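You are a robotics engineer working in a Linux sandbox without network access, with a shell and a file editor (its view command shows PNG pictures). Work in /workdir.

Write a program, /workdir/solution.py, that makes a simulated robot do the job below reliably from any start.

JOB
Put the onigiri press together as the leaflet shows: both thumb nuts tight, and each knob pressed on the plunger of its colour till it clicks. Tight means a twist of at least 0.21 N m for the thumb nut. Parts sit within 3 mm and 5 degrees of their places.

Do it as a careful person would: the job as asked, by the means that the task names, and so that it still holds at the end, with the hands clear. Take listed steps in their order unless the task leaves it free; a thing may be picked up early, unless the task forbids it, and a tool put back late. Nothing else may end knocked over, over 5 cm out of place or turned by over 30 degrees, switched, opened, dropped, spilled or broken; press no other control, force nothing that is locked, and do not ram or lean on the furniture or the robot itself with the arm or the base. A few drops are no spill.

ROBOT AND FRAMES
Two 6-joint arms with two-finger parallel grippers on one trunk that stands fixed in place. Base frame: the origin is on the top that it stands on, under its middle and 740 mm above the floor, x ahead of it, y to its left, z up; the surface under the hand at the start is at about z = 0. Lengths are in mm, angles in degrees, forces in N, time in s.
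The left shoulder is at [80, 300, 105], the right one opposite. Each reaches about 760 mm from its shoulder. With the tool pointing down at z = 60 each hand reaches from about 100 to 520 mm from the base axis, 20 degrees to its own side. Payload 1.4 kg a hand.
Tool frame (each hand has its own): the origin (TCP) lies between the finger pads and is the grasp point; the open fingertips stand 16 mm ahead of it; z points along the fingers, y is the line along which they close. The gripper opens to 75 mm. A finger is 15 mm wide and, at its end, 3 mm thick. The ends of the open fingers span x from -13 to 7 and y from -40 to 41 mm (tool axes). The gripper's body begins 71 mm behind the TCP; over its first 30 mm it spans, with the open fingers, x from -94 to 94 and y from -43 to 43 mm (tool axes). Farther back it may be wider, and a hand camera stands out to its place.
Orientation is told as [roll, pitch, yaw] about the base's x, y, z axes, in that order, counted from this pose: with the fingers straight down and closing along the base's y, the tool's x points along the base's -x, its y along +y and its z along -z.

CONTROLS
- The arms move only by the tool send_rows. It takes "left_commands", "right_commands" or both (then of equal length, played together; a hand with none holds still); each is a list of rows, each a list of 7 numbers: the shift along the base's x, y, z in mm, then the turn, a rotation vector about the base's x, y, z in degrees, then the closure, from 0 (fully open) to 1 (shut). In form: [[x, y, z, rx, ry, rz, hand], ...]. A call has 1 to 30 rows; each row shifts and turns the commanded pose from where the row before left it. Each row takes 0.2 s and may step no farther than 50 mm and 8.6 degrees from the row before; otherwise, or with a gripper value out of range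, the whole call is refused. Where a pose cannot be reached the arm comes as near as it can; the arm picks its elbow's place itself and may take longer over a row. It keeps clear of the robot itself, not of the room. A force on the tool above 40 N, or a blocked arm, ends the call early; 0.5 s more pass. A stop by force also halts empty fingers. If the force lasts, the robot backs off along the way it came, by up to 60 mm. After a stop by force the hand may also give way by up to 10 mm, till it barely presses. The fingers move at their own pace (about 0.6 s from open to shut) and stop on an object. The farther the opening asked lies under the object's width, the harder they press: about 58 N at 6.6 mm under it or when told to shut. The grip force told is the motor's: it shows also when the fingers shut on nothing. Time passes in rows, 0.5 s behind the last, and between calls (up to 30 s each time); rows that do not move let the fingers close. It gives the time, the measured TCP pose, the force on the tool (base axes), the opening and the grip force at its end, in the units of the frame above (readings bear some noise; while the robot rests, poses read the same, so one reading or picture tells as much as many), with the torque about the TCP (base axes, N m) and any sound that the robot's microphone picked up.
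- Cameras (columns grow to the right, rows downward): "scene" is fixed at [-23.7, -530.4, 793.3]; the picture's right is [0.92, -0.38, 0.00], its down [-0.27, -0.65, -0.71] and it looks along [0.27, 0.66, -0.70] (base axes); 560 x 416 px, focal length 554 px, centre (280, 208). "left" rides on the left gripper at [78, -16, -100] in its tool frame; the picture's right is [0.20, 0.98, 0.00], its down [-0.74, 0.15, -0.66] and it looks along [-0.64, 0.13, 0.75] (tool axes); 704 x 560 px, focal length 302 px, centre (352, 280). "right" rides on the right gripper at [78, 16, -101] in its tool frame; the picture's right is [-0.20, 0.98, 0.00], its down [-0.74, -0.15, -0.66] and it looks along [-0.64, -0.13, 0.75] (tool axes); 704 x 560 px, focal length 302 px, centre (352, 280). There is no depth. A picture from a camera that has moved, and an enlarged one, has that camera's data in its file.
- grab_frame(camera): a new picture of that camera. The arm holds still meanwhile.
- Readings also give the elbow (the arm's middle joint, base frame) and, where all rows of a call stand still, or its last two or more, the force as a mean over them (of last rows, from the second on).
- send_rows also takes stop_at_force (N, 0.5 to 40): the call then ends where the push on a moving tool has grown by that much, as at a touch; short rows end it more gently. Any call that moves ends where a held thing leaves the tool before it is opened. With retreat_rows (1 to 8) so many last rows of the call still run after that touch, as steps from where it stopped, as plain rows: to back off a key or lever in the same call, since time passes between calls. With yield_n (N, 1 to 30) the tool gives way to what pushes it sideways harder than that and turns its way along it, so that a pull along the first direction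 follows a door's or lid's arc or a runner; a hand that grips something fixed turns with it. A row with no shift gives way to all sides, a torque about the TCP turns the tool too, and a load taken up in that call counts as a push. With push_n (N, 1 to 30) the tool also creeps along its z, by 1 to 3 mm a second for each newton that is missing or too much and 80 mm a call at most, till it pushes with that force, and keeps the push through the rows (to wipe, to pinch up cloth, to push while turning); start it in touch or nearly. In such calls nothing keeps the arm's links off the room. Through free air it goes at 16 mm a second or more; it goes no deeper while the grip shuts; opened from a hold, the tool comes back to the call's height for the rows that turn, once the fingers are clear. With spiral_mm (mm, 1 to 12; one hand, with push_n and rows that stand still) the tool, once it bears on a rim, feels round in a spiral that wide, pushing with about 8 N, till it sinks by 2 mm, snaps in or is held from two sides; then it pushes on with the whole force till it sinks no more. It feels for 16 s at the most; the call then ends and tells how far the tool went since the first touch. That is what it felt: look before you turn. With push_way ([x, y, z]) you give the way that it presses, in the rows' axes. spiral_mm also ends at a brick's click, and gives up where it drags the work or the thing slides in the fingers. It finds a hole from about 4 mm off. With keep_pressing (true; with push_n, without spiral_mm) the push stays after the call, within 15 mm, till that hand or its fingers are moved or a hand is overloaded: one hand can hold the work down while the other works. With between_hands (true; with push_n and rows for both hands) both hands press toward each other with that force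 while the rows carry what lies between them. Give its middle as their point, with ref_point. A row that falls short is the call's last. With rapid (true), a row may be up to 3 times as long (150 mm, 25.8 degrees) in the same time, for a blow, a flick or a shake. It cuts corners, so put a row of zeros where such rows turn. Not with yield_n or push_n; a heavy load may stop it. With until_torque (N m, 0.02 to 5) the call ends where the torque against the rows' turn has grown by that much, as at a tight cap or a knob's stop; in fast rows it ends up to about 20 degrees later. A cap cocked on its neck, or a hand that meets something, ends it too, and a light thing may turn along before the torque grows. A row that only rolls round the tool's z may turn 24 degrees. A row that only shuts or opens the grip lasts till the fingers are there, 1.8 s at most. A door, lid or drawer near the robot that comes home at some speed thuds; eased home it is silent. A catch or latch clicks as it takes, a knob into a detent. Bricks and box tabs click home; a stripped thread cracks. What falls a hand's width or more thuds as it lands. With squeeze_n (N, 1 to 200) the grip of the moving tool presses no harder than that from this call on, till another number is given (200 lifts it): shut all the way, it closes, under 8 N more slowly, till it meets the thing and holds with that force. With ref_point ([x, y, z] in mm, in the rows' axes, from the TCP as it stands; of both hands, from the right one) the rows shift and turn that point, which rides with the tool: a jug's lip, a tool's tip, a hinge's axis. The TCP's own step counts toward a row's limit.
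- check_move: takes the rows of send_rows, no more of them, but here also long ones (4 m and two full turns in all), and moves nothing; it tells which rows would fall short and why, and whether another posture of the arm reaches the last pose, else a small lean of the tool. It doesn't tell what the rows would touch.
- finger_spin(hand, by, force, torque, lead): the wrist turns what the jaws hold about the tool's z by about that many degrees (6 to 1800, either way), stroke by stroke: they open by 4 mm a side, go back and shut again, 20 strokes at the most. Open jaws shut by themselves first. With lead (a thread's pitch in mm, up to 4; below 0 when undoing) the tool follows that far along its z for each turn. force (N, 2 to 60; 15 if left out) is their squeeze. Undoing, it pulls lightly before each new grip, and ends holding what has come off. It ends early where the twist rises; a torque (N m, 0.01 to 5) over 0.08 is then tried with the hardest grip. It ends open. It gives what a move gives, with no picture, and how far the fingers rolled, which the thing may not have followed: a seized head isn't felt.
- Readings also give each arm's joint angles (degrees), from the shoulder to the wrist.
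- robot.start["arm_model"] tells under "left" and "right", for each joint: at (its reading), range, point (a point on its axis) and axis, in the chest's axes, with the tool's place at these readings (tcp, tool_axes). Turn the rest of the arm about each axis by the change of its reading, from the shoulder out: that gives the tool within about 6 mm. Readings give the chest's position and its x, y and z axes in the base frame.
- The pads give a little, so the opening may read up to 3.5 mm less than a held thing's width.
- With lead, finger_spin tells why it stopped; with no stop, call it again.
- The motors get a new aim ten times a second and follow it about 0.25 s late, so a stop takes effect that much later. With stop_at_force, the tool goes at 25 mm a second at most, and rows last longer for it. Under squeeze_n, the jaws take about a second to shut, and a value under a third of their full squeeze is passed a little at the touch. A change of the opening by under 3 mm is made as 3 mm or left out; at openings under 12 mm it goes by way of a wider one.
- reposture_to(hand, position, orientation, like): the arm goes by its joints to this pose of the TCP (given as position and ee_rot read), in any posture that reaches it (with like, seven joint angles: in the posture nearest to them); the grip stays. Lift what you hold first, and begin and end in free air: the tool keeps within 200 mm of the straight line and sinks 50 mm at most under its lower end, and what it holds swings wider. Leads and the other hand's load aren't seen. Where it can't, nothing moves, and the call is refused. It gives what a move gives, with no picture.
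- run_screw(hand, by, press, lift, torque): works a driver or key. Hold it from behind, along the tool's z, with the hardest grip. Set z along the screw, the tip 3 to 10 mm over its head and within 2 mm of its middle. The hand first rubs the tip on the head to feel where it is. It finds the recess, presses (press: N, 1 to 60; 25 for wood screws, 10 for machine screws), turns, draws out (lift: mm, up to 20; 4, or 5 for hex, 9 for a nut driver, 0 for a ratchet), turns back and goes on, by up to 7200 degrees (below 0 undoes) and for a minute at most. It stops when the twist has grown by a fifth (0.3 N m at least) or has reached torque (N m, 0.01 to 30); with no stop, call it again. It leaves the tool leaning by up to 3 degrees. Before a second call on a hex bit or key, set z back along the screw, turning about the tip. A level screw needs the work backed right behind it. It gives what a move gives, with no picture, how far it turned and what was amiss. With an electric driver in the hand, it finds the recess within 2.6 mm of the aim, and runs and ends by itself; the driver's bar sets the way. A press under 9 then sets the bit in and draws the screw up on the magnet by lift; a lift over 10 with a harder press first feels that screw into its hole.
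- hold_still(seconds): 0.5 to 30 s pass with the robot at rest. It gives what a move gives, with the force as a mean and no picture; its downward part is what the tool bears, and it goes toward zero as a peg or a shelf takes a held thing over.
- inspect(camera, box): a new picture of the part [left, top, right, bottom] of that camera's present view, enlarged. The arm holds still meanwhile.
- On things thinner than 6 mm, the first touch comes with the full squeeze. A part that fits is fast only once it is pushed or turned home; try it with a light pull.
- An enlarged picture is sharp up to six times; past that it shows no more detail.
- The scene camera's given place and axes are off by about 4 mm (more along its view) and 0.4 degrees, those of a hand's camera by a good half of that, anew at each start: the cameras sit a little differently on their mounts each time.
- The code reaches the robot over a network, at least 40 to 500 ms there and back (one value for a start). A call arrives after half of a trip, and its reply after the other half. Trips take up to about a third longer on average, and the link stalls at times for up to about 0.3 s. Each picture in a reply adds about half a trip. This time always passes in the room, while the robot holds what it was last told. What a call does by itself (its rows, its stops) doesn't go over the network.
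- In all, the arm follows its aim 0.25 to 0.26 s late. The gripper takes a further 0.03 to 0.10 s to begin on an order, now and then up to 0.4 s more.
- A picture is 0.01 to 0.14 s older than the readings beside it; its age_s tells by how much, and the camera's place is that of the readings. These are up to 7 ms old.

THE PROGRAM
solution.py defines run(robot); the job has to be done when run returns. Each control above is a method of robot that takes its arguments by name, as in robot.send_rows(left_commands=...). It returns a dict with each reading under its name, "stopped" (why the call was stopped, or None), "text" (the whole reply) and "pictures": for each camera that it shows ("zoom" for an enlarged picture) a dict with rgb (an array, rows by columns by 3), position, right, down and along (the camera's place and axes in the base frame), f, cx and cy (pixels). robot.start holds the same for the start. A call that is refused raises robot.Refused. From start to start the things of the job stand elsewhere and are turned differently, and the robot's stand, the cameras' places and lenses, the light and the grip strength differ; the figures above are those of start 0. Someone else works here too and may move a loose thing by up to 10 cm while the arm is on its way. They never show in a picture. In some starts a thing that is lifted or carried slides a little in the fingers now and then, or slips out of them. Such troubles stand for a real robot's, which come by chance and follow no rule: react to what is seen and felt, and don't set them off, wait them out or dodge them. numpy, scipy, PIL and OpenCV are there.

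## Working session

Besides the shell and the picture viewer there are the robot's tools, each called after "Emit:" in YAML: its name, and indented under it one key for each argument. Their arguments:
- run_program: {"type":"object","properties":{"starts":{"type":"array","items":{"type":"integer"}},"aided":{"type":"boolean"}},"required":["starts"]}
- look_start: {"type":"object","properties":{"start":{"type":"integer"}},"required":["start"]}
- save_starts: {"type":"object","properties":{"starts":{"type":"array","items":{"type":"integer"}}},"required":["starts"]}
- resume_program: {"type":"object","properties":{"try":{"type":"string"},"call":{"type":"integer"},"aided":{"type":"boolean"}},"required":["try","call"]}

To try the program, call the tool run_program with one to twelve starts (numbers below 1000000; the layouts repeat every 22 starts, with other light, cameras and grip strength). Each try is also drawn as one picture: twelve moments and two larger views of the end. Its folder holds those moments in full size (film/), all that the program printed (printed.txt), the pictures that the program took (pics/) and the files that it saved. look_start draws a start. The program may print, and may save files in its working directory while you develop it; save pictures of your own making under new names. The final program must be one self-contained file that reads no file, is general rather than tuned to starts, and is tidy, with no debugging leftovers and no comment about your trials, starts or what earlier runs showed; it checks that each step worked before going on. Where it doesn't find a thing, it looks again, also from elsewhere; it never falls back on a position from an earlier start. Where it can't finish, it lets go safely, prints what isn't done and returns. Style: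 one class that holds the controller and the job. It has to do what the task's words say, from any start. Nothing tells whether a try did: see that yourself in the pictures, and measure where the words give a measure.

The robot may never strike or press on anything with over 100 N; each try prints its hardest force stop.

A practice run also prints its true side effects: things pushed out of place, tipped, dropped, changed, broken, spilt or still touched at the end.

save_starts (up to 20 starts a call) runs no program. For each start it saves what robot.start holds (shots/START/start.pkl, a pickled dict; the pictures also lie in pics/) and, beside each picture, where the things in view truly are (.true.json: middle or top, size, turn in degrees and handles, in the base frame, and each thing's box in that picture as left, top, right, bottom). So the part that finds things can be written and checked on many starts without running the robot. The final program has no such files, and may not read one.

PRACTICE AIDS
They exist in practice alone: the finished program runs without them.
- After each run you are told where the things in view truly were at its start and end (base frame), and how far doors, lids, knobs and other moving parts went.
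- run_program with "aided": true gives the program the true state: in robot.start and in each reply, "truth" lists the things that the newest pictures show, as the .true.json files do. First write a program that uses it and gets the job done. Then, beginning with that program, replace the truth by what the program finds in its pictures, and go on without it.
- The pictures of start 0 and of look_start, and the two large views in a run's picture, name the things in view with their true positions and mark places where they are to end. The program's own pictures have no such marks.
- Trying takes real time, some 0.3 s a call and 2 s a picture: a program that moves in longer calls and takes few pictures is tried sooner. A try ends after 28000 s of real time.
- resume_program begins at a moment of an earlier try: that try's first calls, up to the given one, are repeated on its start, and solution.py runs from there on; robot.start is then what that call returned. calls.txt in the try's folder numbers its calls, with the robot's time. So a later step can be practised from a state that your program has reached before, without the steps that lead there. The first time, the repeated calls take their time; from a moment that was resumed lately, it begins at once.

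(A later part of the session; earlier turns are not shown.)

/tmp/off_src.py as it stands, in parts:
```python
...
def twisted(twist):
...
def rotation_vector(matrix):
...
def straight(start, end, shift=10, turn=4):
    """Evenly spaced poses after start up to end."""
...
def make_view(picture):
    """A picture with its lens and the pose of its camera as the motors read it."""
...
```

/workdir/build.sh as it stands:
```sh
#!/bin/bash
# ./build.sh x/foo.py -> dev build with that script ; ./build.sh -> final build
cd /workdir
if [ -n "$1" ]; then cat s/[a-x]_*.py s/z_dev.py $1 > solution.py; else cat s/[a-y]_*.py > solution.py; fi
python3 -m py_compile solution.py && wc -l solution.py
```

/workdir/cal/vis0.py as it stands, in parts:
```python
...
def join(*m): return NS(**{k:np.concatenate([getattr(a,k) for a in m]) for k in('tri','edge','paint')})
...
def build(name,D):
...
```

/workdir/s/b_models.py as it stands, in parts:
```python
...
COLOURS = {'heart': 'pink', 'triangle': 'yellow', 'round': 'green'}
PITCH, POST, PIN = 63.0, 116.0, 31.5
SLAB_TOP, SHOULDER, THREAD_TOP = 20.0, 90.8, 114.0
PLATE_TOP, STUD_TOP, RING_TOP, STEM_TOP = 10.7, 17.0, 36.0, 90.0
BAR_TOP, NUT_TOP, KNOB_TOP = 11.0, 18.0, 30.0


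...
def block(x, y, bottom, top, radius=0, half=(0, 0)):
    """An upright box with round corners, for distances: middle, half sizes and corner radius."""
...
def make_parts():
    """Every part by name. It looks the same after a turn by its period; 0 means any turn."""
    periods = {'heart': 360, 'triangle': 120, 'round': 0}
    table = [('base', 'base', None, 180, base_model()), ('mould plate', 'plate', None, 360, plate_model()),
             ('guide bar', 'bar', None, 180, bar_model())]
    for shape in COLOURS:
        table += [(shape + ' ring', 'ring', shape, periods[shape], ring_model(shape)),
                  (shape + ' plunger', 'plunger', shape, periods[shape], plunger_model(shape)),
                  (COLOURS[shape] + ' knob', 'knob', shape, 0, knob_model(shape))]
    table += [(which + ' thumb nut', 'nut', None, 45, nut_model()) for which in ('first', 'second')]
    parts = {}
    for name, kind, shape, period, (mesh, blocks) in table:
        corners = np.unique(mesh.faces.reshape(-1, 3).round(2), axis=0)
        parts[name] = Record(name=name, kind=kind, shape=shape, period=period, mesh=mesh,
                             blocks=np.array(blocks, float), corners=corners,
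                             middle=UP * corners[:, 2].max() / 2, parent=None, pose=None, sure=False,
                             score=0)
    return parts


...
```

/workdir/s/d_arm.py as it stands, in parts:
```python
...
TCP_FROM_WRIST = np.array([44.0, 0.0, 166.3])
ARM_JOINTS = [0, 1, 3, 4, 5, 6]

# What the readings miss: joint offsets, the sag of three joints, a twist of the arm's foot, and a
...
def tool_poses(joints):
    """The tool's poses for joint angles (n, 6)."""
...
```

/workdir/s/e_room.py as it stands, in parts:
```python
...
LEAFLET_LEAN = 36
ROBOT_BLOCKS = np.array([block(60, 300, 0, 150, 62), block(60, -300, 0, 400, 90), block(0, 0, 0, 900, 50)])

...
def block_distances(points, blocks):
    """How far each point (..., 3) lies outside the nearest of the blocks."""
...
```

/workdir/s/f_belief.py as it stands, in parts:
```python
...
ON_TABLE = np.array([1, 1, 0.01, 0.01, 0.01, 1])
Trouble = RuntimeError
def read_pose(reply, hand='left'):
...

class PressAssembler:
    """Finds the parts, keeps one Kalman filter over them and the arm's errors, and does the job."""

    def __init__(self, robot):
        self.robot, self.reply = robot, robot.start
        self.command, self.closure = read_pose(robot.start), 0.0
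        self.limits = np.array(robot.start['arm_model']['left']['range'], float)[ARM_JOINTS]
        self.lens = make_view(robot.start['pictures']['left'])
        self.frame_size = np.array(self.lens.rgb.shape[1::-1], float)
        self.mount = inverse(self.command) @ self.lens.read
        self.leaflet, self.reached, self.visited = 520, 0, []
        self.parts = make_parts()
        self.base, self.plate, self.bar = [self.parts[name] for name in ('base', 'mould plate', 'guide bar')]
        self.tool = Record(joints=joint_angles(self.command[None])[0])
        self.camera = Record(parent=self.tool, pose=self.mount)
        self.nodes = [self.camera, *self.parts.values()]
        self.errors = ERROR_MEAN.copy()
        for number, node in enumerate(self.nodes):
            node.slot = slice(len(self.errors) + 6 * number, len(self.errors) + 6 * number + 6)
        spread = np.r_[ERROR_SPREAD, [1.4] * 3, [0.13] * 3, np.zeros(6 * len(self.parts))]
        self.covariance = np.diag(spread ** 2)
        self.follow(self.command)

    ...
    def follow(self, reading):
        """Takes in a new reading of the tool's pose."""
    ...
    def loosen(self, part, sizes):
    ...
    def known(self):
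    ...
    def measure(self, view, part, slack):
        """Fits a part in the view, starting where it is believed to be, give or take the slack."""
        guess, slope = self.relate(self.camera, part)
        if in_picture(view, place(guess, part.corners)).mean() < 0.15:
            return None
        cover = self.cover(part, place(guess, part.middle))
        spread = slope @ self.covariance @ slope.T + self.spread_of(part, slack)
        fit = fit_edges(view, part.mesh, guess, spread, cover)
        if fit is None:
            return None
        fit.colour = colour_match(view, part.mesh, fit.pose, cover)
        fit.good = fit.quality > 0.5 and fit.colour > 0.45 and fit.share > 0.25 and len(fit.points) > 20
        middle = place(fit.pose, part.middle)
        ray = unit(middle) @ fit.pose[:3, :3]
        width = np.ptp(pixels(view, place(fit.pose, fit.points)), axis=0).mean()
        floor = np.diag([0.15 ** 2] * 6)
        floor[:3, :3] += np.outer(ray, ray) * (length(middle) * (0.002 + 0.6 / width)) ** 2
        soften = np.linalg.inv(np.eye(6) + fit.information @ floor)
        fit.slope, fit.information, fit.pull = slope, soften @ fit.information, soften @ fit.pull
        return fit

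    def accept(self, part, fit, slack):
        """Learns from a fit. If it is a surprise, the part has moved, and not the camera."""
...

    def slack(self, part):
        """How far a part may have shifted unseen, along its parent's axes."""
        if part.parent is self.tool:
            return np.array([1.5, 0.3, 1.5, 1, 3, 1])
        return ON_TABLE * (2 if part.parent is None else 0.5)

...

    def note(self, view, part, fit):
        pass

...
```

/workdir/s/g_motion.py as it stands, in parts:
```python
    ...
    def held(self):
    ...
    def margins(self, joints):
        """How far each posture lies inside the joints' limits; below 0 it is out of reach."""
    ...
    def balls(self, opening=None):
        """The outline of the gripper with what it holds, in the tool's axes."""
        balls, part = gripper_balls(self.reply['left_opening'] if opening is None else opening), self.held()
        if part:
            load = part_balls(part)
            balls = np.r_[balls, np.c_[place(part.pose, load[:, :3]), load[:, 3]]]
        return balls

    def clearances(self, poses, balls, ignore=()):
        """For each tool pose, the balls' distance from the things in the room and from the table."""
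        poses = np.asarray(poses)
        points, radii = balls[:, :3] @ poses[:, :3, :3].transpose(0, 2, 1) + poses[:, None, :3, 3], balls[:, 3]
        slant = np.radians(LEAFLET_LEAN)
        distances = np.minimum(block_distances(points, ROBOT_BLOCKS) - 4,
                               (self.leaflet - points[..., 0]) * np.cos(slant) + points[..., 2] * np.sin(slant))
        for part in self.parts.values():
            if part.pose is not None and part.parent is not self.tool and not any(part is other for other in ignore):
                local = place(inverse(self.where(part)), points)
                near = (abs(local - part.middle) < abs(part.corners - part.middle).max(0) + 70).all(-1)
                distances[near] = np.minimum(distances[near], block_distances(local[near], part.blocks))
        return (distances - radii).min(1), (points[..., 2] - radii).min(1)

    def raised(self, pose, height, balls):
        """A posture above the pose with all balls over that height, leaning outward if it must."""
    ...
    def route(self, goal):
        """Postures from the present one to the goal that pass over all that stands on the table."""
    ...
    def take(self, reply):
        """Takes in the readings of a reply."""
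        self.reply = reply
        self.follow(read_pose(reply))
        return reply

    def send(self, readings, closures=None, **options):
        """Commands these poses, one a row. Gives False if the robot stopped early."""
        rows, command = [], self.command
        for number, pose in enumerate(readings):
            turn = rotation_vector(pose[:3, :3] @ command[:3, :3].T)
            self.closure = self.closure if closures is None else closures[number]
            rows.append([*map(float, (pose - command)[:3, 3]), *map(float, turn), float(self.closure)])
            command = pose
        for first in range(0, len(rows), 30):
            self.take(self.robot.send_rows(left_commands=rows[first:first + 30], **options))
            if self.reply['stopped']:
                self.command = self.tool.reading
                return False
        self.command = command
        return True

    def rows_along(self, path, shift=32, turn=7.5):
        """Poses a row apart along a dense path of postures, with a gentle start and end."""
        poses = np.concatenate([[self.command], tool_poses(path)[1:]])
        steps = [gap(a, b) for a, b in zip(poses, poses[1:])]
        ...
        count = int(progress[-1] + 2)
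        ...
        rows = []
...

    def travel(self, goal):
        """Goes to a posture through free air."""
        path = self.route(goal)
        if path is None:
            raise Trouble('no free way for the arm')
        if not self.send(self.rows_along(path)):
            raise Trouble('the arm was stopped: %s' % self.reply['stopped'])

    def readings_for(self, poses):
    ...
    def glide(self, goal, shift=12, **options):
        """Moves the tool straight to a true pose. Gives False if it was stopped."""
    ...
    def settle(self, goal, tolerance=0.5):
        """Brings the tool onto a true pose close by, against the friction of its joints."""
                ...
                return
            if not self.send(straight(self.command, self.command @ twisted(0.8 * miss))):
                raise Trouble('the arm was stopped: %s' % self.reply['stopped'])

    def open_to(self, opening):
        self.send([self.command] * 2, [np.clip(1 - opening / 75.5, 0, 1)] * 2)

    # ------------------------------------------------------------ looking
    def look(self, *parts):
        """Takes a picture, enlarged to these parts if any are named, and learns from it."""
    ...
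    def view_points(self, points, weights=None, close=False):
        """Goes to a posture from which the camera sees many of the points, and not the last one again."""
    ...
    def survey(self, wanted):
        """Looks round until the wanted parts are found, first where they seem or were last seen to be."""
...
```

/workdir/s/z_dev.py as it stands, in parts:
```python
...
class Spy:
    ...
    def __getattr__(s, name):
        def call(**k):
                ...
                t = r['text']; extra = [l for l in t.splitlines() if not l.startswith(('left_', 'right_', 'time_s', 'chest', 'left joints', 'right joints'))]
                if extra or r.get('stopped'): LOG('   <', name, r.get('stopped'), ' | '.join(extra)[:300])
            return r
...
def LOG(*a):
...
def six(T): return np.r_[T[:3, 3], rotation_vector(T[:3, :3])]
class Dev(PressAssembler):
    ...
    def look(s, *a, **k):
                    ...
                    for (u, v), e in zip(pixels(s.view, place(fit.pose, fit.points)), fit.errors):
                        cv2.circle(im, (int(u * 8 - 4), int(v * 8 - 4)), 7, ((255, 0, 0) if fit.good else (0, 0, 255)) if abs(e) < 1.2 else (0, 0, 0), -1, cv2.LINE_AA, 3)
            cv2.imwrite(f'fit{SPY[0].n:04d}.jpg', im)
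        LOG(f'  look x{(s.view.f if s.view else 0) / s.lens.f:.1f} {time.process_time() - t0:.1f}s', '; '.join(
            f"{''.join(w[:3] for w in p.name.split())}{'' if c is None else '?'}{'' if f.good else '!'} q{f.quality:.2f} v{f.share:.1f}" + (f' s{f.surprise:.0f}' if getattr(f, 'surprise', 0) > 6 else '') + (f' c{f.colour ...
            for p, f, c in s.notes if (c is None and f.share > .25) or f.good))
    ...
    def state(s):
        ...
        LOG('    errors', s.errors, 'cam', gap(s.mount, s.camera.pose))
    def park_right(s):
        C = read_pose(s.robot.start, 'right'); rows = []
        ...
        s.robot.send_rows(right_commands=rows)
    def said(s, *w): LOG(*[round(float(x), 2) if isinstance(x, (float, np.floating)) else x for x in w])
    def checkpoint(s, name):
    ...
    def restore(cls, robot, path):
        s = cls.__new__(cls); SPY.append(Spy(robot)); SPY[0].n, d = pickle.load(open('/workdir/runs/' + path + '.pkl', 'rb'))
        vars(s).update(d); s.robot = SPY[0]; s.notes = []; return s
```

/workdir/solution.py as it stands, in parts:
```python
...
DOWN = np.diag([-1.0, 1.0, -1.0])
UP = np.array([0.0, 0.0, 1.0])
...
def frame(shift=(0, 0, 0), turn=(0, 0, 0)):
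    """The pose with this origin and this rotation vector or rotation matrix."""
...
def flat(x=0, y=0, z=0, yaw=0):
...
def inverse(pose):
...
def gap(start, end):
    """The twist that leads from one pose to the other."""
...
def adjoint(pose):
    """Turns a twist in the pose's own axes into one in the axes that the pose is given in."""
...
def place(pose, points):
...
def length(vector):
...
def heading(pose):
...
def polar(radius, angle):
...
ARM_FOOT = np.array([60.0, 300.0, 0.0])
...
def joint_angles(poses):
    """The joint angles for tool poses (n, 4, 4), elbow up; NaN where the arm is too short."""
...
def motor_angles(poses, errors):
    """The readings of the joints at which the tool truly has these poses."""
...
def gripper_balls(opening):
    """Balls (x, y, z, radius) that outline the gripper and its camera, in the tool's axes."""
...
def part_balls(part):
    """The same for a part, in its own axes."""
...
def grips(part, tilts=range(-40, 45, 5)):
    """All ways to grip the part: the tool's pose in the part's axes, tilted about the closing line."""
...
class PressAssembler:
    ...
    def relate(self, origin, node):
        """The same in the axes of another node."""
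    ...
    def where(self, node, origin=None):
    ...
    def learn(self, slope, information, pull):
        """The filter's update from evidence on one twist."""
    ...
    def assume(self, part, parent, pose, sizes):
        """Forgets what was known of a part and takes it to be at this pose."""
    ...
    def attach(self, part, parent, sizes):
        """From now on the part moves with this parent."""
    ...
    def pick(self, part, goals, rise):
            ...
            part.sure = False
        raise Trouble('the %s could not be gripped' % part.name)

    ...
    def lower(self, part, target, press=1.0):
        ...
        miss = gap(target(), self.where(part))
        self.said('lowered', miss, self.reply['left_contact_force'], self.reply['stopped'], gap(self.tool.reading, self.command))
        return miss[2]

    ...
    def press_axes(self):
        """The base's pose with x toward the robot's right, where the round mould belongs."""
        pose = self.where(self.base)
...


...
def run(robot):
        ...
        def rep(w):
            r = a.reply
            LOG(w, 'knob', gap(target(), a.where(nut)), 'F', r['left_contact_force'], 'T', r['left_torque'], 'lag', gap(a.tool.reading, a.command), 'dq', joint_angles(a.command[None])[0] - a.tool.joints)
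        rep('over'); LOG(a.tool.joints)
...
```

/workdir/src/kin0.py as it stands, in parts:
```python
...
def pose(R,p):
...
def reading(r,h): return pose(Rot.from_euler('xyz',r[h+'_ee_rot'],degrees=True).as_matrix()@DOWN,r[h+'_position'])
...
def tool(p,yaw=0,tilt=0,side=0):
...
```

View /workdir/v/m.png

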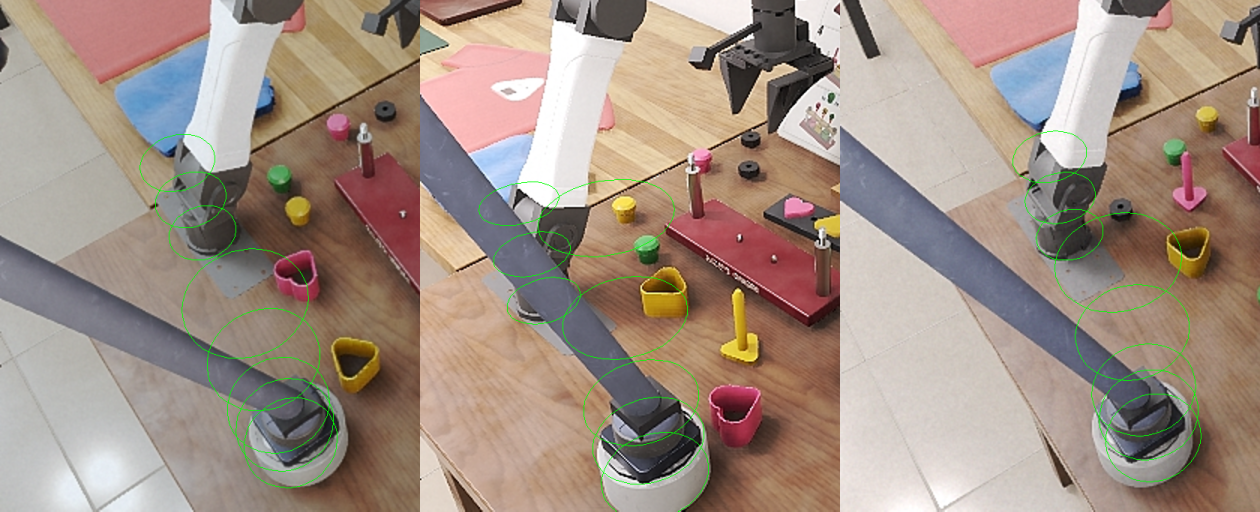

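```bash
cd /workdir; python3 - <<'E'
exec(open('/workdir/cal/off.py').read())
for k,px in ((1,(0,(270/.75+150)/2)),(2,(0,(140/.75+150)/2)),(16,(0,(172/.75+150)/2))):
    v=make_view(pickle.load(open(f'shots/{k}/start.pkl','rb'))['pictures']['scene']);d=v.read[:3,:3]@np.r_[(np.array(px)-v.centre)/v.f,1];o=v.read[:3,3];print(o-d*o[1]/d[1])
E
python3 - <<'E'
p='/workdir/s/e_room.py';t=open(p).read()
t=t.replace("ROBOT_BLOCKS = np.array([block(60, 300, 0, 150, 62), block(60, -300, 0, 400, 90), block(0, 0, 0, 900, 50)])",
"""ROBOT_BLOCKS = np.array([block(60, 300, 0, 60, 42), block(60, 300, 60, 300, 50), block(60, -300, 0, 400, 95),
                         block(0, 0, 0, 65, 54), block(0, 0, 65, 125, 42), block(-25, 0, 125, 220, 42),
                         block(-75, 0, 220, 400, 60)])""")
open(p,'w').write(t)
p='/workdir/s/b_models.py';t=open(p).read()
t=t.replace("BAR_TOP, NUT_TOP, KNOB_TOP = 11.0, 18.0, 30.0","BAR_TOP, NUT_TOP, KNOB_TOP = 11.0, 18.0, 30.0\nNUT_LEAD_IN, THREAD_PITCH, KNOB_BORE = 4.2, 1.25, 14.0")
t=t.replace("score=0)","score=0, fast=False)")
open(p,'w').write(t)
p='/workdir/s/d_arm.py';t=open(p).read()
t=t.replace("ARM_JOINTS = [0, 1, 3, 4, 5, 6]","ARM_JOINTS = [0, 1, 3, 4, 5, 6]\nSTIFFNESS = np.array([80.0, 80.0, 80.0, 8.0, 8.0, 6.0])  # N m per radian")
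t+='''def yielding(joints, point, force):
    """How far the soft joints give way when a point of the tool presses down with this force."""
    heights = (tool_poses(joints + np.r_[np.zeros((1, 6)), 0.1 * np.eye(6)]) @ np.r_[point, 1])[:, 2]
    levers = (heights[1:] - heights[0]) / np.radians(0.1) / 1000
    return np.degrees(force * levers / STIFFNESS)


'''
open(p,'w').write(t)

p='/workdir/s/f_belief.py';t=open(p).read()
t=t.replace("self.leaflet, self.reached, self.visited = 520, 0, []","self.leaflet, self.reached, self.visited = 520, 0, []\n        self.width, self.snapped, self.work_area = 0, False, None")
t=t.replace("""        fit.good = fit.quality > 0.5 and fit.colour > 0.45 and fit.share > 0.25 and len(fit.points) > 20
""","""        enough = fit.share > 0.25 and len(fit.points) > 20
        fit.good = enough and fit.quality > 0.5 and fit.colour > 0.45
        fit.fair = fit.good or enough and fit.quality > 0.42 and fit.quality + fit.colour / 2 > 0.76
""")
a=t.index("    def slack(self, part):");b=t.index("    def note(self")
t=t[:a]+'''    def slacks(self, part):
        """How far a part usually shifts unseen, and how far after a mishap, along its parent's axes."""
        if part.parent is self.tool:
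            return np.array([[1.5, 0.3, 1.5, 1, 3, 1], [5, 1, 5, 3, 12, 6]])
        if part.parent is self.base:
            return np.array([0.5 * ON_TABLE, [3, 3, 3, 4, 4, 6]])
        return np.array([2 * ON_TABLE, 8 * ON_TABLE])

    def track(self, view):
        """Refines all known parts from the view, marks those that are gone, and gives the fits."""
        fits = {}
        for part in sorted(self.known(), key=lambda part: part.parent is self.tool):
            slack, wide = self.slacks(part)
            fit = self.measure(view, part, slack)
            if fit and fit.quality < 0.6 and fit.share > 0.4:
                other = self.measure(view, part, wide)
                if other and other.good and other.share > 0.4 and other.quality > max(fit.quality + 0.15, 0.65):
                    self.loosen(part, wide)
                    fit = other
            self.note(view, part, fit)
            if fit and fit.fair:
                self.accept(part, fit, slack)
                fits[part.name] = fit
            elif fit and fit.share > 0.7 and fit.pose[2, 3] < 400 and part.parent is None:
                if part is not self.base or fit.quality < 0.35:
                    part.sure, part.score = False, 0
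        return fits

'''+t[b:]
open(p,'w').write(t)

p='/workdir/s/g_motion.py';t=open(p).read()
t=t.replace("block_distances(points, ROBOT_BLOCKS) - 4,","block_distances(points, ROBOT_BLOCKS),")
t=t.replace('''        self.reply = reply
        self.follow(read_pose(reply))
        return reply
''','''        self.reply = reply
        self.snapped |= any(word in reply.get('heard', '') for word in ('snap', 'click'))
        self.follow(read_pose(reply))
''')
a=t.index("    def send(self");b=t.index("    def rows_along")
t=t[:a]+'''    def send(self, readings, **options):
        """Commands these poses, one a row. Gives False if the robot stopped early."""
        rows = rows_through([self.command, *readings], self.closure)
        for first in range(0, len(rows), 30):
            self.take(self.robot.send_rows(left_commands=rows[first:first + 30], **options))
            if self.reply['stopped']:
                self.command = self.tool.reading
                return False
            self.command = readings[min(first + 29, len(rows) - 1)]
        return True

    def move(self, readings):
        """The same for a move through free air, which nothing should stop."""
        if not self.send(readings):
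            raise Trouble('the arm was stopped: %s' % self.reply['stopped'])

    def allowed(self, poses):
        """Whether the robot, which keeps clear of itself, would go through these true poses."""
        rows = rows_through([self.command, *self.readings_for(poses)], self.closure)
        return 'fall short' not in self.robot.check_move(left_commands=rows)['text']

'''+t[b:]
t=t.replace('''        if not self.send(self.rows_along(path)):
            raise Trouble('the arm was stopped: %s' % self.reply['stopped'])
''','''        self.move(self.rows_along(path))
''')
t=t.replace('''            if not self.send(straight(self.command, self.command @ twisted(0.8 * miss))):
                raise Trouble('the arm was stopped: %s' % self.reply['stopped'])
''','''            self.move(straight(self.command, self.command @ twisted(0.8 * miss)))
''')
t=t.replace('''        self.send([self.command] * 2, [np.clip(1 - opening / 75.5, 0, 1)] * 2)
''','''        self.closure = closure_for(opening)
        self.send([self.command] * 3)
''')
t=t.replace('''        path = self.route(goal)
        if path is None:
            raise''','''        path = self.route(goal) if self.margins(goal) > 0 else None
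        if path is None:
            raise''')
open(p,'w').write(t)
p='/workdir/s/f_belief.py';t=open(p).read()
t=t.replace('''class PressAssembler:''','''def closure_for(opening):
    return float(np.clip(1 - opening / 75.5, 0, 1))


def rows_through(poses, closure):
    """The robot's rows that lead from the first pose through the others."""
    return [[*map(float, (end - start)[:3, 3]), *map(float, rotation_vector(end[:3, :3] @ start[:3, :3].T)),
             closure] for start, end in zip(poses, poses[1:])]


class PressAssembler:''')
open(p,'w').write(t)
E
grep -n "heard" -r runs/022_start5/calls.txt | head -3; tail -3 runs/022_start5/calls.txt | cut -c1-300; grep -o "dict_keys.*" runs/022_start5/log.txt | cut -c200-
```

```text
[-131.12    0.    475.06]
[-111.51    0.    412.94]
[-151.29    0.    493.97]
229 322.5 s send_rows
230 323.6 s send_rows
231 323.8 s inspect
right_ee_rot', 'right_contact_force', 'right_torque', 'right_opening', 'right_grasp_force', 'right_joint angles', 'right_elbow', "left joints allow a turn about the tool's z of", 'chest position', 'chest axes', 'pictures'])
```

```bash
cd /workdir; cp s/h_handle.py src/h_handle_old.py; cat > s/h_handle.py <<'E'
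    # ------------------------------------------------------------ choosing a grip

    def strain(self, poses):
        """A cost for each true tool pose that grows toward the joints' limits; infinite beyond."""
        joints = motor_angles(poses, self.errors)
        margins = self.margins(joints)
        return np.where(margins > 1.5, np.exp(-np.maximum(margins, 0) / 5) + abs(joints[:, 5]) / 900, np.inf)

    def put_costs(self, ways, goals, rise):
        """For each goal pose of a part and each way to grip it, the cost of lowering it there by rise."""
        puts = (np.array(goals)[:, None] @ np.array([way.pose for way in ways])).reshape(-1, 4, 4)
        costs = self.strain(puts) + self.strain(flat(z=rise) @ puts)
        return costs.reshape(-1, len(ways)) + [way.cost for way in ways]

    def backed_off(self, poses, part):
        """The tool poses drawn back along the fingers, till these stand clear over the part."""
        poses = np.array(poses)
        top = place(self.where(part), part.corners)[:, 2].max()
        tips = poses[..., 2, 3] + 16 * poses[..., 2, 2]
        poses[..., :3, 3] += poses[..., :3, 2] * ((top + 14 - tips) / np.minimum(poses[..., 2, 2], -0.5))[..., None]
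        return poses

    def room_along(self, start, end, opening, part):
        """How far the empty gripper stays from all things but this part on a straight move."""
        poses, balls = [start] + straight(start, end, 15), gripper_balls(opening)
        room, _ = self.clearances(poses, balls, [part])
        return min(room.min(), self.clearances([end], balls[balls[:, 3] > 0])[1][0])

    def put_room(self, part, way, goal, rise):
        return self.room_along(flat(z=rise) @ goal @ way.pose, goal @ way.pose, way.width + 8, part) + 2

    def choose_grip(self, part, goals, rise, barred=(), tolls=0):
        """The easiest grip that takes the part and lowers it by rise onto one of the goal poses."""
        ways = grips(part)
        picks = self.where(part) @ np.array([way.pose for way in ways])
        hovers = self.backed_off(picks, part)
        costs = (self.put_costs(ways, goals, rise) + np.reshape(tolls, (-1, 1))
                 + self.strain(picks) + self.strain(hovers) + self.strain(flat(z=8) @ picks))
        costs[:, list(barred)] = np.inf
        best, pick_room = None, {}
        for flat_index in np.argsort(costs, axis=None):
            goal, i = divmod(flat_index, len(ways))
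            if not np.isfinite(costs[goal, i]) or (best and costs[goal, i] > best.cost):
                break
            way = ways[i]
            if i not in pick_room:
                pick_room[i] = max((self.room_along(hovers[i], picks[i], opening, part) + gain, opening)
                                   for opening, gain in ((min(way.width + 24, 75), 2), (way.width + 12, 0)))
            room, opening = pick_room[i]
            if room > 4 and (best is None or costs[goal, i] + max(14 - room, 0) / 5 < best.cost):
                room = min(room, self.put_room(part, way, goals[goal], rise))
            cost = costs[goal, i] + max(14 - room, 0) / 5
            if room > 4 and (best is None or cost < best.cost):
                best = Record(way=way, index=i, goal=goal, opening=opening, cost=cost)
        return best

    def free_places(self, part):
        """Upright poses for the part on free spots of the table, within the area where the parts lay."""
        spots = np.array([(x, y, 5) for x in range(120, 540, 20) for y in range(-200, 760, 20)
                          if cv2.pointPolygonTest(self.work_area, (x, y), True) > -5], float)
        poses = np.array([flat(*spot[:2], yaw=yaw) for spot in spots for yaw in self.table_turns(part)])
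        balls = part_balls(part)[::3]
        room = self.clearances(poses, balls, [part])[0].reshape(len(spots), -1)
        worth = np.minimum(room, 55) - abs(length(spots - ARM_FOOT) - 270)[:, None] / 8
        best = np.argsort(-worth.max(1))[:24:4]
        return list(poses.reshape(len(spots), -1, 4, 4)[best][room[best] > 9])

    def table_turns(self, part):
        return np.arange(0, 360, 30) + (heading(self.press_axes()) if self.base.sure else 0)

    # ------------------------------------------------------------ picking

    def pick(self, part, goals, rise, tolls=0):
        """Finds the part and grips it so that it can go to one of the poses that goals() gives."""
        barred = []
        for _ in range(8):
            if not self.survey([part]):
                raise Trouble('the %s is not to be found' % part.name)
            plan, planned_at = self.choose_grip(part, goals(), rise, barred, tolls), self.where(part)
            if plan is None:
                return None
            self.said('plan', part.name, plan.way.tilt, plan.opening, plan.cost)

            def in_place():
                shift = gap(planned_at, self.where(part))
                return part.sure and length(shift[:3]) < 6 and (length(shift[3:]) < 8 or not part.period)

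            def grip_pose():
                return self.where(part) @ plan.way.pose

            self.closure = closure_for(plan.opening)
            hover = self.backed_off(grip_pose(), part)
            above = self.raised(hover, 105, self.balls(plan.opening))
            if above is not None:
                self.travel(above)
                self.look()
            if not in_place():
                continue
            hover = self.backed_off(grip_pose(), part)
            if not self.allowed([hover, grip_pose(), flat(z=8) @ grip_pose()]):
                barred.append(plan.index)
                continue
            self.travel(motor_angles([hover], self.errors)[0])
            if part.name not in self.look(part) and part.name not in self.look():
                self.lose(part)
            if not in_place() or self.room_along(self.where(self.tool), grip_pose(), plan.opening, part) < 1:
                continue
            if self.glide(grip_pose()):
                self.settle(grip_pose(), 0.9)
                if self.grip(part, plan.way):
                    return plan
            self.open_to(plan.opening)
            self.glide(self.backed_off(self.where(self.tool), part))
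            self.lose(part)
        raise Trouble('the %s could not be gripped' % part.name)

    def grip(self, part, way):
        """Shuts the fingers on the part, which squares it between the pads."""
        self.open_to(0)
        self.said('grip', part.name, self.reply['left_opening'], way.width)
        if abs(self.reply['left_opening'] - way.width + 1) > 4:
            return False
        self.attach(part, self.tool, (0.4, 3, 0.4, 2, 0.7, 3))
        squared = part.kind in ('plate', 'bar', 'nut') or length(way.jaws[:2, 3]) > 1
        axes = adjoint(inverse(way.jaws))
        information = axes.T @ np.diag([0, 16, 0, 6, 0, 6 * squared]) @ axes
        slope = self.relate(self.tool, part)[1]
        self.learn(slope, information, information @ gap(part.pose, inverse(way.pose)))
        self.width = self.reply['left_opening']
        return True

    def holding(self):
        return self.reply['left_opening'] > max(self.width - 9, 4)

    def check_hold(self):
        if not self.holding():
            raise Trouble('the %s slipped out of the fingers' % self.held().name)

    def lose(self, part):
        """Takes the part to be missing, and somewhere near the spot under its last place."""
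        pose = self.where(part)
        self.assume(part, None, flat(*pose[:2, 3], yaw=heading(pose)), 5 * ON_TABLE)
        part.sure, part.score = False, 0

    # ------------------------------------------------------------ placing

    def lift(self, height):
        """Raises the tool straight up by the height, or as far as it can go."""
        start = self.where(self.tool)
        poses = [flat(z=z) @ start for z in np.arange(1, height + 1)]
        reach = np.cumprod(self.margins(motor_angles(poses, self.errors)) > 0.7).sum()
        if reach:
            self.glide(poses[reach - 1], 8)

    def carry(self, part, target, height):
        """Lifts the gripped part and brings it this high over the pose that target() gives."""
        self.lift(25)
        self.check_hold()
        self.look(part)
        self.travel(motor_angles([flat(z=height) @ target() @ inverse(part.pose)], self.errors)[0])
        self.check_hold()
        self.look()

    def line_up(self, part, target, height, beside, tolerance=0.6):
        """Holds the part this high over the pose that target() gives, by pictures of both."""
        for _ in range(5):
            self.settle(flat(z=height) @ target() @ inverse(part.pose), tolerance)
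            self.check_hold()
            self.look(part, *beside)
            miss = gap(flat(z=height) @ target(), self.where(part))
            self.said('line_up', part.name, height, miss, 'hand', six(part.pose))
            if length(miss[:2]) < 1.3 * tolerance and length(miss[3:]) < 2 * tolerance:
                return

    def lower(self, part, target):
        """Lowers the part onto the target pose and feels round where it catches. Tells if it got there."""
        goal = self.readings_for([flat(z=-3) @ target() @ inverse(part.pose)])[0]
        goal = frame((self.command - self.tool.reading)[:3, 3] * [1, 1, 0]) @ goal
        for radius in (0, 2.5, 4, 0):
            if radius:
                caught = flat(z=self.tool.reading[2, 3] - goal[2, 3] - 6) @ goal
                self.send([frame(caught[:3, 3] + [*polar(radius, angle), 0],
                                 flat(yaw=radius / 3 * np.sin(np.radians(2.5 * angle)))[:3, :3] @ goal[:3, :3])
                           for angle in range(0, 721, 45)])
            self.send(straight(self.command, goal, 4), stop_at_force=10)
            self.check_hold()
            miss = gap(target(), self.where(part))
            self.said('lowered', miss, self.reply['left_contact_force'], self.reply['stopped'])
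            if miss[2] < 2.2:
                return True
        return False

    def release(self, part, parent):
        """Takes the push off the part and opens the fingers a little."""
        self.attach(part, parent, (0.7, 0.7, 0.7, 1, 1, 1.5))
        self.send(straight(self.command, self.tool.reading))
        self.open_to(min(self.width + 12, 75))

    def withdraw(self, part):
        self.lift(max(place(self.where(part), part.corners)[:, 2].max() + 28 - self.where(self.tool)[2, 3], 10))

    def set_down(self, part, spot):
        """Stands the gripped part on the table at this pose."""
        self.carry(part, lambda: spot, 12)
        self.settle(flat(z=6) @ spot @ inverse(part.pose), 1.5)
        self.lower(part, lambda: spot)
        self.release(part, None)
        self.assume(part, None, flat(*part.pose[:2, 3], yaw=heading(part.pose)), 2 * ON_TABLE)
        self.withdraw(part)
        self.look(part)

    def move_aside(self, part, goals, rise):
        """Stands the part on a free spot from which it can go to one of the goal poses."""
        ways = grips(part)
        costs = self.put_costs(ways, goals, rise)
        fitting = [way for way, column in zip(ways, costs.T) if np.isfinite(column.min())
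                   and self.put_room(part, way, goals[column.argmin()], rise) > 9]
        spots = self.free_places(part)
        if not spots:
            raise Trouble('there is no free spot for the %s' % part.name)
        tolls = np.minimum(self.put_costs(fitting, spots, 50).min(1), 9) if fitting else 0
        plan = self.pick(part, lambda: spots, 15, tolls)
        if plan is None:
            raise Trouble('there is no way to grip the %s' % part.name)
        self.set_down(part, spots[plan.goal])

    def put_back(self, part):
        """Stands the gripped part on whichever free spot the present grip can reach."""
        way = Record(pose=inverse(part.pose), width=self.width, cost=0)
        spots = self.free_places(part)
        costs = self.put_costs([way], spots, 15)[:, 0] if spots else []
        for i in np.argsort(costs):
            if np.isfinite(costs[i]) and self.put_room(part, way, spots[i], 15) > 5:
                return self.set_down(part, spots[i])
        raise Trouble('there is no free spot for the %s' % part.name)

E
cat > s/i_job.py <<'E'
    # ------------------------------------------------------------ where the parts belong

    def press_axes(self):
        """The base's pose with x toward the robot's right, where the round mould belongs."""
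        pose = self.where(self.base)
        return pose if pose[1, 0] < 0 else pose @ flat(yaw=180)

    def seat(self, part):
        """Where the part comes to rest when it is let down in its place, before any pressing or turning."""
        if part.kind == 'plate':
            return self.press_axes() @ flat(z=SLAB_TOP)
        if part.kind == 'bar':
            return self.press_axes() @ flat(z=SHOULDER)
        if part.kind == 'nut':
            side = -1 if part.name.startswith('first') else 1
            return self.press_axes() @ flat(side * POST, 0, THREAD_TOP - NUT_LEAD_IN)
        stud = self.where(self.plate) @ flat(PITCH * (list(COLOURS).index(part.shape) - 1))
        if part.kind == 'ring':
            return stud @ flat(z=PLATE_TOP)
        below = self.where(self.under(part)[0], None)
        if part.kind == 'plunger':
            return stud @ flat(*place(inverse(stud), below[:3, 3])[:2], STUD_TOP)
        return stud @ flat(*place(inverse(stud) @ below, STEM_TOP * UP)[:2], STUD_TOP + STEM_TOP - KNOB_BORE)

    def under(self, part):
        """The part that it goes on or into, if that is small enough to be pictured with it."""
        name = {'ring': 'mould plate', 'plunger': '%s ring' % part.shape, 'knob': '%s plunger' % part.shape}
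        return [self.parts[name[part.kind]]] if part.kind in name else []

    def seats(self, part):
        return [self.seat(part) @ flat(yaw=turn) for turn in range(0, 360, part.period or 15)]

    def misplacement(self, part):
        """How far the part is from its place, as a twist."""
        seat = self.seat(part)
        if part.kind == 'nut' and part.fast:
            seat = seat @ flat(z=SHOULDER + BAR_TOP - THREAD_TOP + NUT_LEAD_IN)
        turn = heading(inverse(seat) @ self.where(part))
        if part.period and part.kind != 'nut':
            turn = part.period * round(turn / part.period)
        return gap(seat @ flat(yaw=turn), self.where(part))

    def in_place(self, part):
        if part.parent is not self.base:
            return False
        miss = self.misplacement(part)
        return length(miss[:2]) < 3 and abs(miss[2]) < 3 and length(miss[3:5]) < 4 and abs(miss[5]) < 5.5

    def confirm(self, part):
        """Looks at a part that was just fitted, from elsewhere if need be, and tells if it is in place."""
        seen = part.name in self.look(part, *self.under(part))
        for _ in range(3):
            if seen and self.in_place(part):
                break
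            self.view_points(place(self.where(part), part.corners[::len(part.corners) // 8]), close=True)
            seen |= part.name in self.look(part, *self.under(part))
        self.said('confirm', part.name, seen, self.misplacement(part))
        if not seen:
            self.lose(part)
        return self.in_place(part)

    # ------------------------------------------------------------ the steps

    def fit(self, part):
        """Takes a part from where it lies and lets it down in its place."""
        entry = ENTRIES[part.kind]
        plan = self.pick(part, lambda: self.seats(part), entry + 12)
        if plan is None:
            return self.move_aside(part, self.seats(part), entry + 12)

        def target():
            return self.seats(part)[plan.goal]

        self.carry(part, target, entry + 10)
        for _ in range(3):
            self.line_up(part, target, entry + 3, self.under(part))
            if self.lower(part, target):
                break
            self.glide(flat(z=entry + 4) @ target() @ inverse(part.pose), 6)
            self.look()
        else:
            raise Trouble('the %s does not go into its place' % part.name)
        if part.kind == 'knob':
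            self.press_home(part, target)
        self.release(part, self.base)
        self.withdraw(part)
        self.confirm(part)

    def press_home(self, knob, target):
        """Presses the gripped knob straight down, ever harder, till it clicks."""
        upright = self.where(knob) @ inverse(knob.pose)
        joints, trim = motor_angles([upright], self.errors)[0], np.zeros(6)

        def pressing(force):
            return tool_poses(joints[None] + yielding(joints, knob.pose[:3, 3], -force) + trim)[0]

        self.snapped, force = False, 0
        while not self.snapped and self.reply['left_contact_force'][2] < 36 and force < 60:
            force += 3
            pushed = self.send(straight(self.command, pressing(force), 3))
            self.said('press', force, self.reply['left_contact_force'], self.reply['left_torque'], gap(upright, self.where(self.tool)), self.tool.joints - joints, joint_angles(self.command[None])[0] - self.tool.joints)
            if not pushed:
                break
            level = flat(z=self.where(self.tool)[2, 3] - upright[2, 3]) @ upright
            trim += 0.5 * (motor_angles([level], self.errors)[0] - self.tool.joints)
        knob.fast = self.snapped
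        trim[:] = 0
        self.send(straight(self.command, pressing(0), 5))

    def choose_sweep(self, nut):
        """The grip that turns the nut farthest in one stroke, with the nut's first and last angle."""
        seat, angles, best = self.seat(nut), np.arange(0, 720, 5), None
        turned = np.array([seat @ flat(yaw=angle) for angle in angles])
        for way in grips(nut, range(-35, 40, 5))[:15]:
            high, low = flat(z=6) @ turned @ way.pose, flat(z=-10) @ turned @ way.pose
            free = np.all([self.margins(motor_angles(poses, self.errors)) > 3.5 for poses in (high, low)], 0)
            free[free] = self.clearances(flat(z=10) @ low[free], gripper_balls(44), [nut, self.base, self.bar])[0] > 7
            edges = np.flatnonzero(np.diff(np.r_[0, free, 0])).reshape(-1, 2)
            for first, after in edges:
                span = angles[after - 1] - angles[first] - 5
                worth = min(span // 45 * 45, 180) - 3 * abs(way.tilt)
                if span >= 45 and (best is None or worth > best.worth):
                    spare = (span - min(span // 45 * 45, 180)) / 2
                    best = Record(way=way, first=angles[after - 1] - spare, last=angles[first] + 5 + spare, worth=worth)
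        if best is None:
            raise Trouble('the %s cannot be turned there' % nut.name)
        return best

    def tighten(self, nut):
        """Screws the nut down, stroke by stroke about its own axis, till the twist is well over the mark."""
        sweep, turned = self.choose_sweep(nut), 0
        self.said('sweep', sweep.way.tilt, sweep.first, sweep.last)

        def angle():
            """The nut's angle, counted for the flats on which a stroke would begin."""
            return sweep.first + 4 - (sweep.first + 4 - heading(inverse(self.seat(nut)) @ self.where(nut))) % 45

        def arc_of(start, end, rise, hold):
            axis = self.seat(nut)
            height = (inverse(axis) @ self.where(nut))[2, 3] + rise
            angles = np.linspace(start, end, int(abs(end - start) / 8) + 2)
            return list(self.readings_for([axis @ flat(z=height, yaw=turn) @ hold for turn in angles]))

        self.closure, now = closure_for(44), angle()
        start = self.seat(nut) @ flat(z=self.misplacement(nut)[2] + 1.5, yaw=now) @ sweep.way.pose
        self.travel(motor_angles([self.backed_off(start, nut)], self.errors)[0])
        self.look(nut)
        self.glide(start)
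        while not nut.fast:
            if turned > 9 * 360:
                raise Trouble('the %s does not come tight' % nut.name)
            self.move(arc_of(now, angle(), 1.5, sweep.way.pose))
            self.look(nut)
            now = angle()
            nut.pose = nut.pose @ flat(yaw=now - heading(inverse(self.seat(nut)) @ self.where(nut)))
            self.settle(flat(z=1.5) @ self.where(nut) @ sweep.way.pose, 1.5)
            if not self.grip(nut, sweep.way):
                raise Trouble('the %s could not be gripped' % nut.name)
            aim, hold = sweep.last, inverse(nut.pose)

            def reached():
                return now + 90 - (now + 90 - heading(inverse(self.seat(nut)) @ self.where(nut))) % 360

            if not self.send(arc_of(now, aim, -3, hold)[1:], until_torque=0.3):
                aim = reached()
                while not nut.fast and aim > sweep.last:
                    aim -= 4
                    self.send(arc_of(aim, aim, -3, hold) * 2)
                    self.said('twist', aim, reached(), self.reply['left_torque'], self.reply['left_contact_force'])
                    nut.fast = self.reply['left_torque'][2] > TIGHT and reached() - aim > 3.5
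            self.said('stroke', now, reached(), (inverse(self.seat(nut)) @ self.where(nut))[:3, 3], self.reply['left_torque'], self.reply['left_contact_force'])
            turned, now = turned + now - reached(), reached()
            self.release(nut, self.base)
        self.withdraw(nut)
        if not self.confirm(nut):
            nut.fast = False
            raise Trouble('the %s has jammed above the bar' % nut.name)

    # ------------------------------------------------------------ the job

    def park_right_arm(self):
        """Draws the right hand up and back, out of the left arm's way."""
        poses = [read_pose(self.robot.start, 'right')]
        for goal in (frame((370, -297, 150), DOWN), flat(260, -420, 160, -30) @ frame(turn=DOWN)):
            poses += straight(poses[-1], goal, 30, 7)
        self.take(self.robot.send_rows(right_commands=rows_through(poses, 0.0)))

    def done(self, part):
        return self.in_place(part) and (part.fast or part.kind not in ('nut', 'knob'))

    def steps(self):
        """The parts in the leaflet's order."""
        return [part for kind in ENTRIES for part in self.parts.values() if part.kind == kind]

    def recover(self):
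        """After a mishap: gets the hand clear and empty."""
        part = self.held()
        if part and not self.holding():
            self.lose(part)
        if self.held():
            self.put_back(part)
        else:
            self.open_to(max(self.reply['left_opening'], 44))
            self.lift(40)

    def begin(self):
        self.park_right_arm()
        self.glide(flat(z=25) @ self.where(self.tool))
        self.look()
        self.survey(list(self.parts.values()))
        spots = [self.where(part)[:2, 3] for part in self.known()]
        self.work_area = cv2.convexHull(np.float32(spots))

    def step(self, part):
        if not self.survey([self.base]):
            raise Trouble('the base is not to be found')
        if part.kind == 'nut' and part.parent is self.base:
            self.tighten(part)
        else:
            self.fit(part)

    def assemble(self):
        for part in self.steps():
            for _ in range(6):
                if self.done(part):
                    break
                try:
                    self.step(part)
                except (Trouble, self.robot.Refused) as trouble:
                    self.mishap(trouble)
                    self.recover()
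            self.finished(part)
            if not self.done(part):
                return
E
python3 - <<'E'
p='/workdir/s/b_models.py';t=open(p).read()
t=t.replace("NUT_LEAD_IN, THREAD_PITCH, KNOB_BORE = 4.2, 1.25, 14.0","""NUT_LEAD_IN, KNOB_BORE = 4.2, 14.0
TIGHT = 0.5  # N m as the motors read it, the joints' friction included

# The kinds of parts in the leaflet's order, and how far each slides down into its place.
ENTRIES = {'plate': 10, 'ring': 6.5, 'plunger': 29.6, 'bar': 37, 'nut': NUT_LEAD_IN, 'knob': KNOB_BORE}""")
open(p,'w').write(t)
p='/workdir/s/g_motion.py';t=open(p).read()
t=t.replace("any(word in reply.get('heard', '') for word in ('snap', 'click'))","any(word in str(reply.get('heard')) for word in ('snap', 'click'))")
open(p,'w').write(t)
p='/workdir/s/z_dev.py';t=open(p).read()
a=t.index("    def park_right(s)");b=t.index("    def said(")
t=t[:a]+'''    def mishap(s, t):
        LOG('MISHAP', repr(t), '|', ' < '.join(f'{f.name}:{f.lineno}' for f in traceback.extract_tb(t.__traceback__)[::-1]))
    def finished(s, part):
        LOG('DONE' if s.done(part) else 'FAILED', part.name); s.checkpoint(part.name.replace(' ', '_'))
'''+t[b:]
t=t.replace("'' if f.good else '!'","'' if f.good else '~' if f.fair else '!'").replace("if fit.good else (0, 0, 255)","if fit.fair else (0, 0, 255)")
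t=t.replace("vars(s).update(d); s.robot = SPY[0]; s.notes = []; return s","""vars(s).update(d); s.robot = SPY[0]; s.notes = []
        for p in s.parts.values(): vars(p).setdefault('fast', False)
        vars(s).setdefault('snapped', False)
        return s""")
t=t.replace("if extra or r.get('stopped'):","if (extra or r.get('stopped')) and 'every row' not in t:").replace("' | '.join(extra)[:300])","' | '.join(l for l in extra if not l.startswith('stopped'))[:300])")
open(p,'w').write(t)
E
cat > x/full.py <<'E'
def run(robot):
    a = Dev(robot) if not FROM else Dev.restore(robot, FROM)
    try:
        if not FROM:
            a.begin(); LOG('survey', len(a.known()), len(a.visited)); a.checkpoint('survey')
        a.assemble()
        print('END', [p.name for p in a.steps() if not a.done(p)], 'cpu', round(time.process_time()))
    except Exception:
        LOG(traceback.format_exc()); a.checkpoint('error'); print('CRASH')
    a.state()
E
cat > go.sh <<'E'
#!/bin/bash
# ./go.sh [RUN/checkpoint] -> dev build of the full job
cd /workdir; ./build.sh x/full.py >/dev/null; echo "FROM = '$1'" >> solution.py
[ -n "$1" ] && grep "CHECKPOINT ${1#*/} " runs/${1%/*}/log.txt | tail -1
E
chmod +x go.sh; ./go.sh 016_start5/bar
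```

```text
[194 t280] CHECKPOINT bar call 194
```

Emit:
resume_program:
  try: "016_start5"
  call: 194

```text
start 5: the program ran to its end; ended at 407 s after 68 calls; force stops 0; side effects: press nut1 is still touched; picture: runs/023_start5/film.png
truly, at the start (base frame, mm): onigiri press base middle [364.0, 183.0, 57.0], turned -90.0 degrees; mould plate middle [465.0, 170.0, 9.0], turned -88.0 degrees; heart ring middle [187.0, 376.0, 18.0], turned 123.0 degrees; heart plunger middle [105.0, 135.0, 45.0], turned 74.0 degrees; triangle ring middle [101.0, 58.0, 18.0], turned 153.0 degrees; triangle plunger middle [253.0, 5.0, 45.0], turned -172.0 degrees; round ring middle [212.0, 185.0, 18.0], turned -95.0 degrees; round plunger middle [186.0, -77.0, 45.0], turned -74.0 degrees; guide bar middle [534.0, 145.0, 6.0], turned -89.0 degrees; pink knob middle [266.0, 109.0, 15.0], turned 69.0 degrees; yellow knob middle [375.0, 359.0, 15.0], turned -156.0 degrees; green knob middle [229.0, 274.0, 15.0], turned 94.0 degrees; thumb nut middle [509.0, 396.0, 9.0], turned -7.0 degrees; thumb nut middle [519.0, 315.0, 9.0], turned 105.0 degrees; green divider middle [320.0, -275.0, 25.0], turned -90.0 degrees; green divider middle [320.0, -235.0, 25.0], turned -90.0 degrees
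truly, at the end (base frame, mm): onigiri press base middle [364.0, 183.0, 57.0], turned -90.0 degrees; mould plate middle [364.0, 182.0, 29.0], turned -89.0 degrees; heart ring middle [363.0, 245.0, 49.0], turned -89.0 degrees; heart plunger middle [363.0, 245.0, 82.0], turned -89.0 degrees; triangle ring middle [362.0, 179.0, 49.0], turned 150.0 degrees; triangle plunger middle [368.0, 183.0, 82.0], turned -89.0 degrees; round ring middle [365.0, 119.0, 49.0], turned 11.0 degrees; round plunger middle [365.0, 119.0, 82.0], turned -30.0 degrees; guide bar middle [365.0, 183.0, 97.0], turned -90.0 degrees; pink knob middle [266.0, 109.0, 15.0], turned 69.0 degrees; yellow knob middle [375.0, 359.0, 15.0], turned -156.0 degrees; green knob middle [229.0, 274.0, 15.0], turned 94.0 degrees; thumb nut middle [509.0, 396.0, 9.0], turned -7.0 degrees; thumb nut middle [364.0, 299.0, 115.0], turned 161.0 degrees; pink band middle [240.0, -390.0, 50.0], turned -90.0 degrees; bento box middle [370.0, -425.0, 23.0], turned -90.0 degrees
CRASH
```

```bash
cd /workdir; d=$(ls -d runs/*/ | tail -1); echo $d; grep -v -e " look x" -e "grip " -e CHECKP -e "]     " $d/log.txt | cut -c1-250 | head -120
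```

```text
runs/023_start5/
[194 t0] DONE mould plate
[194 t0] DONE heart ring
[194 t0] DONE triangle ring
[194 t0] DONE round ring
[194 t0] DONE heart plunger
[194 t0] DONE triangle plunger
[194 t0] DONE round plunger
[194 t0] DONE guide bar
[194 t0] plan first thumb nut 10 52.7 0.8
[210 t299] line_up first thumb nut 7.2 [-0.01 -0.09  0.73  0.18 -0.22  0.16] hand [  -0.15   -0.16   19.35  -33.42 -166.94    2.95]
[211 t300] lowered [-0.25  0.32  0.5  -0.02 -0.06 -0.1 ] [0.7, 0.1, 3.2] None
[215 t304] confirm first thumb nut True [-0.47  0.2   0.42  0.16 -0.23  0.  ]
[215 t304] sweep 0 250.0 70.0
[222 t317] stroke 225.2 70.16 [ 0.22  0.03 -0.37] [0.1, 0.37, 0.05] [4.3, -0.9, 4.8]
[229 t333] stroke 250.96 70.07 [-0.69 -0.02 -0.92] [0.2, 0.18, 0.07] [3.3, -1.3, 4.4]
[236 t349] stroke 250.9 69.76 [ 0.05 -0.   -1.54] [-0.05, 0.19, 0.07] [1.5, 0.3, 1.4]
[243 t365] stroke 250.5 69.97 [-0.15  0.19 -1.76] [0.01, 0.09, 0.08] [2.0, -0.8, 5.5]
[249 t381] stroke 250.39 69.2 [ 0.09  0.14 -2.41] [0.07, 0.15, 0.07] [2.2, 0.3, 3.8]
[255 t396] stroke 249.67 69.5 [-0.99  0.1  -3.34] [0.15, 0.2, 0.11] [2.0, -1.6, 4.2]
[262 t407] MISHAP Refused('row 1 steps farther than a row can; nothing moved') | _answer:53 < call:67 < call:1687 < send:1056 < tighten:1608 < step:1662 < assemble:1672
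[262 t407] Traceback (most recent call last):
  File "solution.py", line 1672, in assemble
    self.step(part)
    ~~~~~~~~~^^^^^^
  File "solution.py", line 1662, in step
    self.tighten(part)
    ~~~~~~~~~~~~^^^^^^
  File "solution.py", line 1608, in tighten
    if not self.send(arc_of(now, aim, -3, hold)[1:], until_torque=0.3):
           ~~~~~~~~~^^^^^^^^^^^^^^^^^^^^^^^^^^^^^^^^^^^^^^^^^^^^^^^^^^
  File "solution.py", line 1056, in send
    self.take(self.robot.send_rows(left_commands=rows[first:first + 30], **options))
              ~~~~~~~~~~~~~~~~~~~~^^^^^^^^^^^^^^^^^^^^^^^^^^^^^^^^^^^^^^^^^^^^^^^^^
  File "solution.py", line 1687, in call
    s.n += 1; r = getattr(s.r, name)(**k); s.t = r.get('time_s', s.t); s.last = r
                  ~~~~~~~~~~~~~~~~~~^^^^^
           ~~~~~~~~~~~~^^
Refused: row 1 steps farther than a row can; nothing moved

During handling of the above exception, another exception occurred:

Traceback (most recent call last):
  File "solution.py", line 1741, in run
    a.assemble()
    ~~~~~~~~~~^^
  File "solution.py", line 1675, in assemble
    self.recover()
    ~~~~~~~~~~~~^^
  File "solution.py", line 1645, in recover
    self.put_back(part)
    ~~~~~~~~~~~~~^^^^^^
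  File "solution.py", line 1438, in put_back
    spots = self.free_places(part)
  File "solution.py", line 1268, in free_places
    if cv2.pointPolygonTest(self.work_area, (x, y), True) > -5], float)
                            ^^^^^^^^^^^^^^
AttributeError: 'Dev' object has no attribute 'work_area'
```

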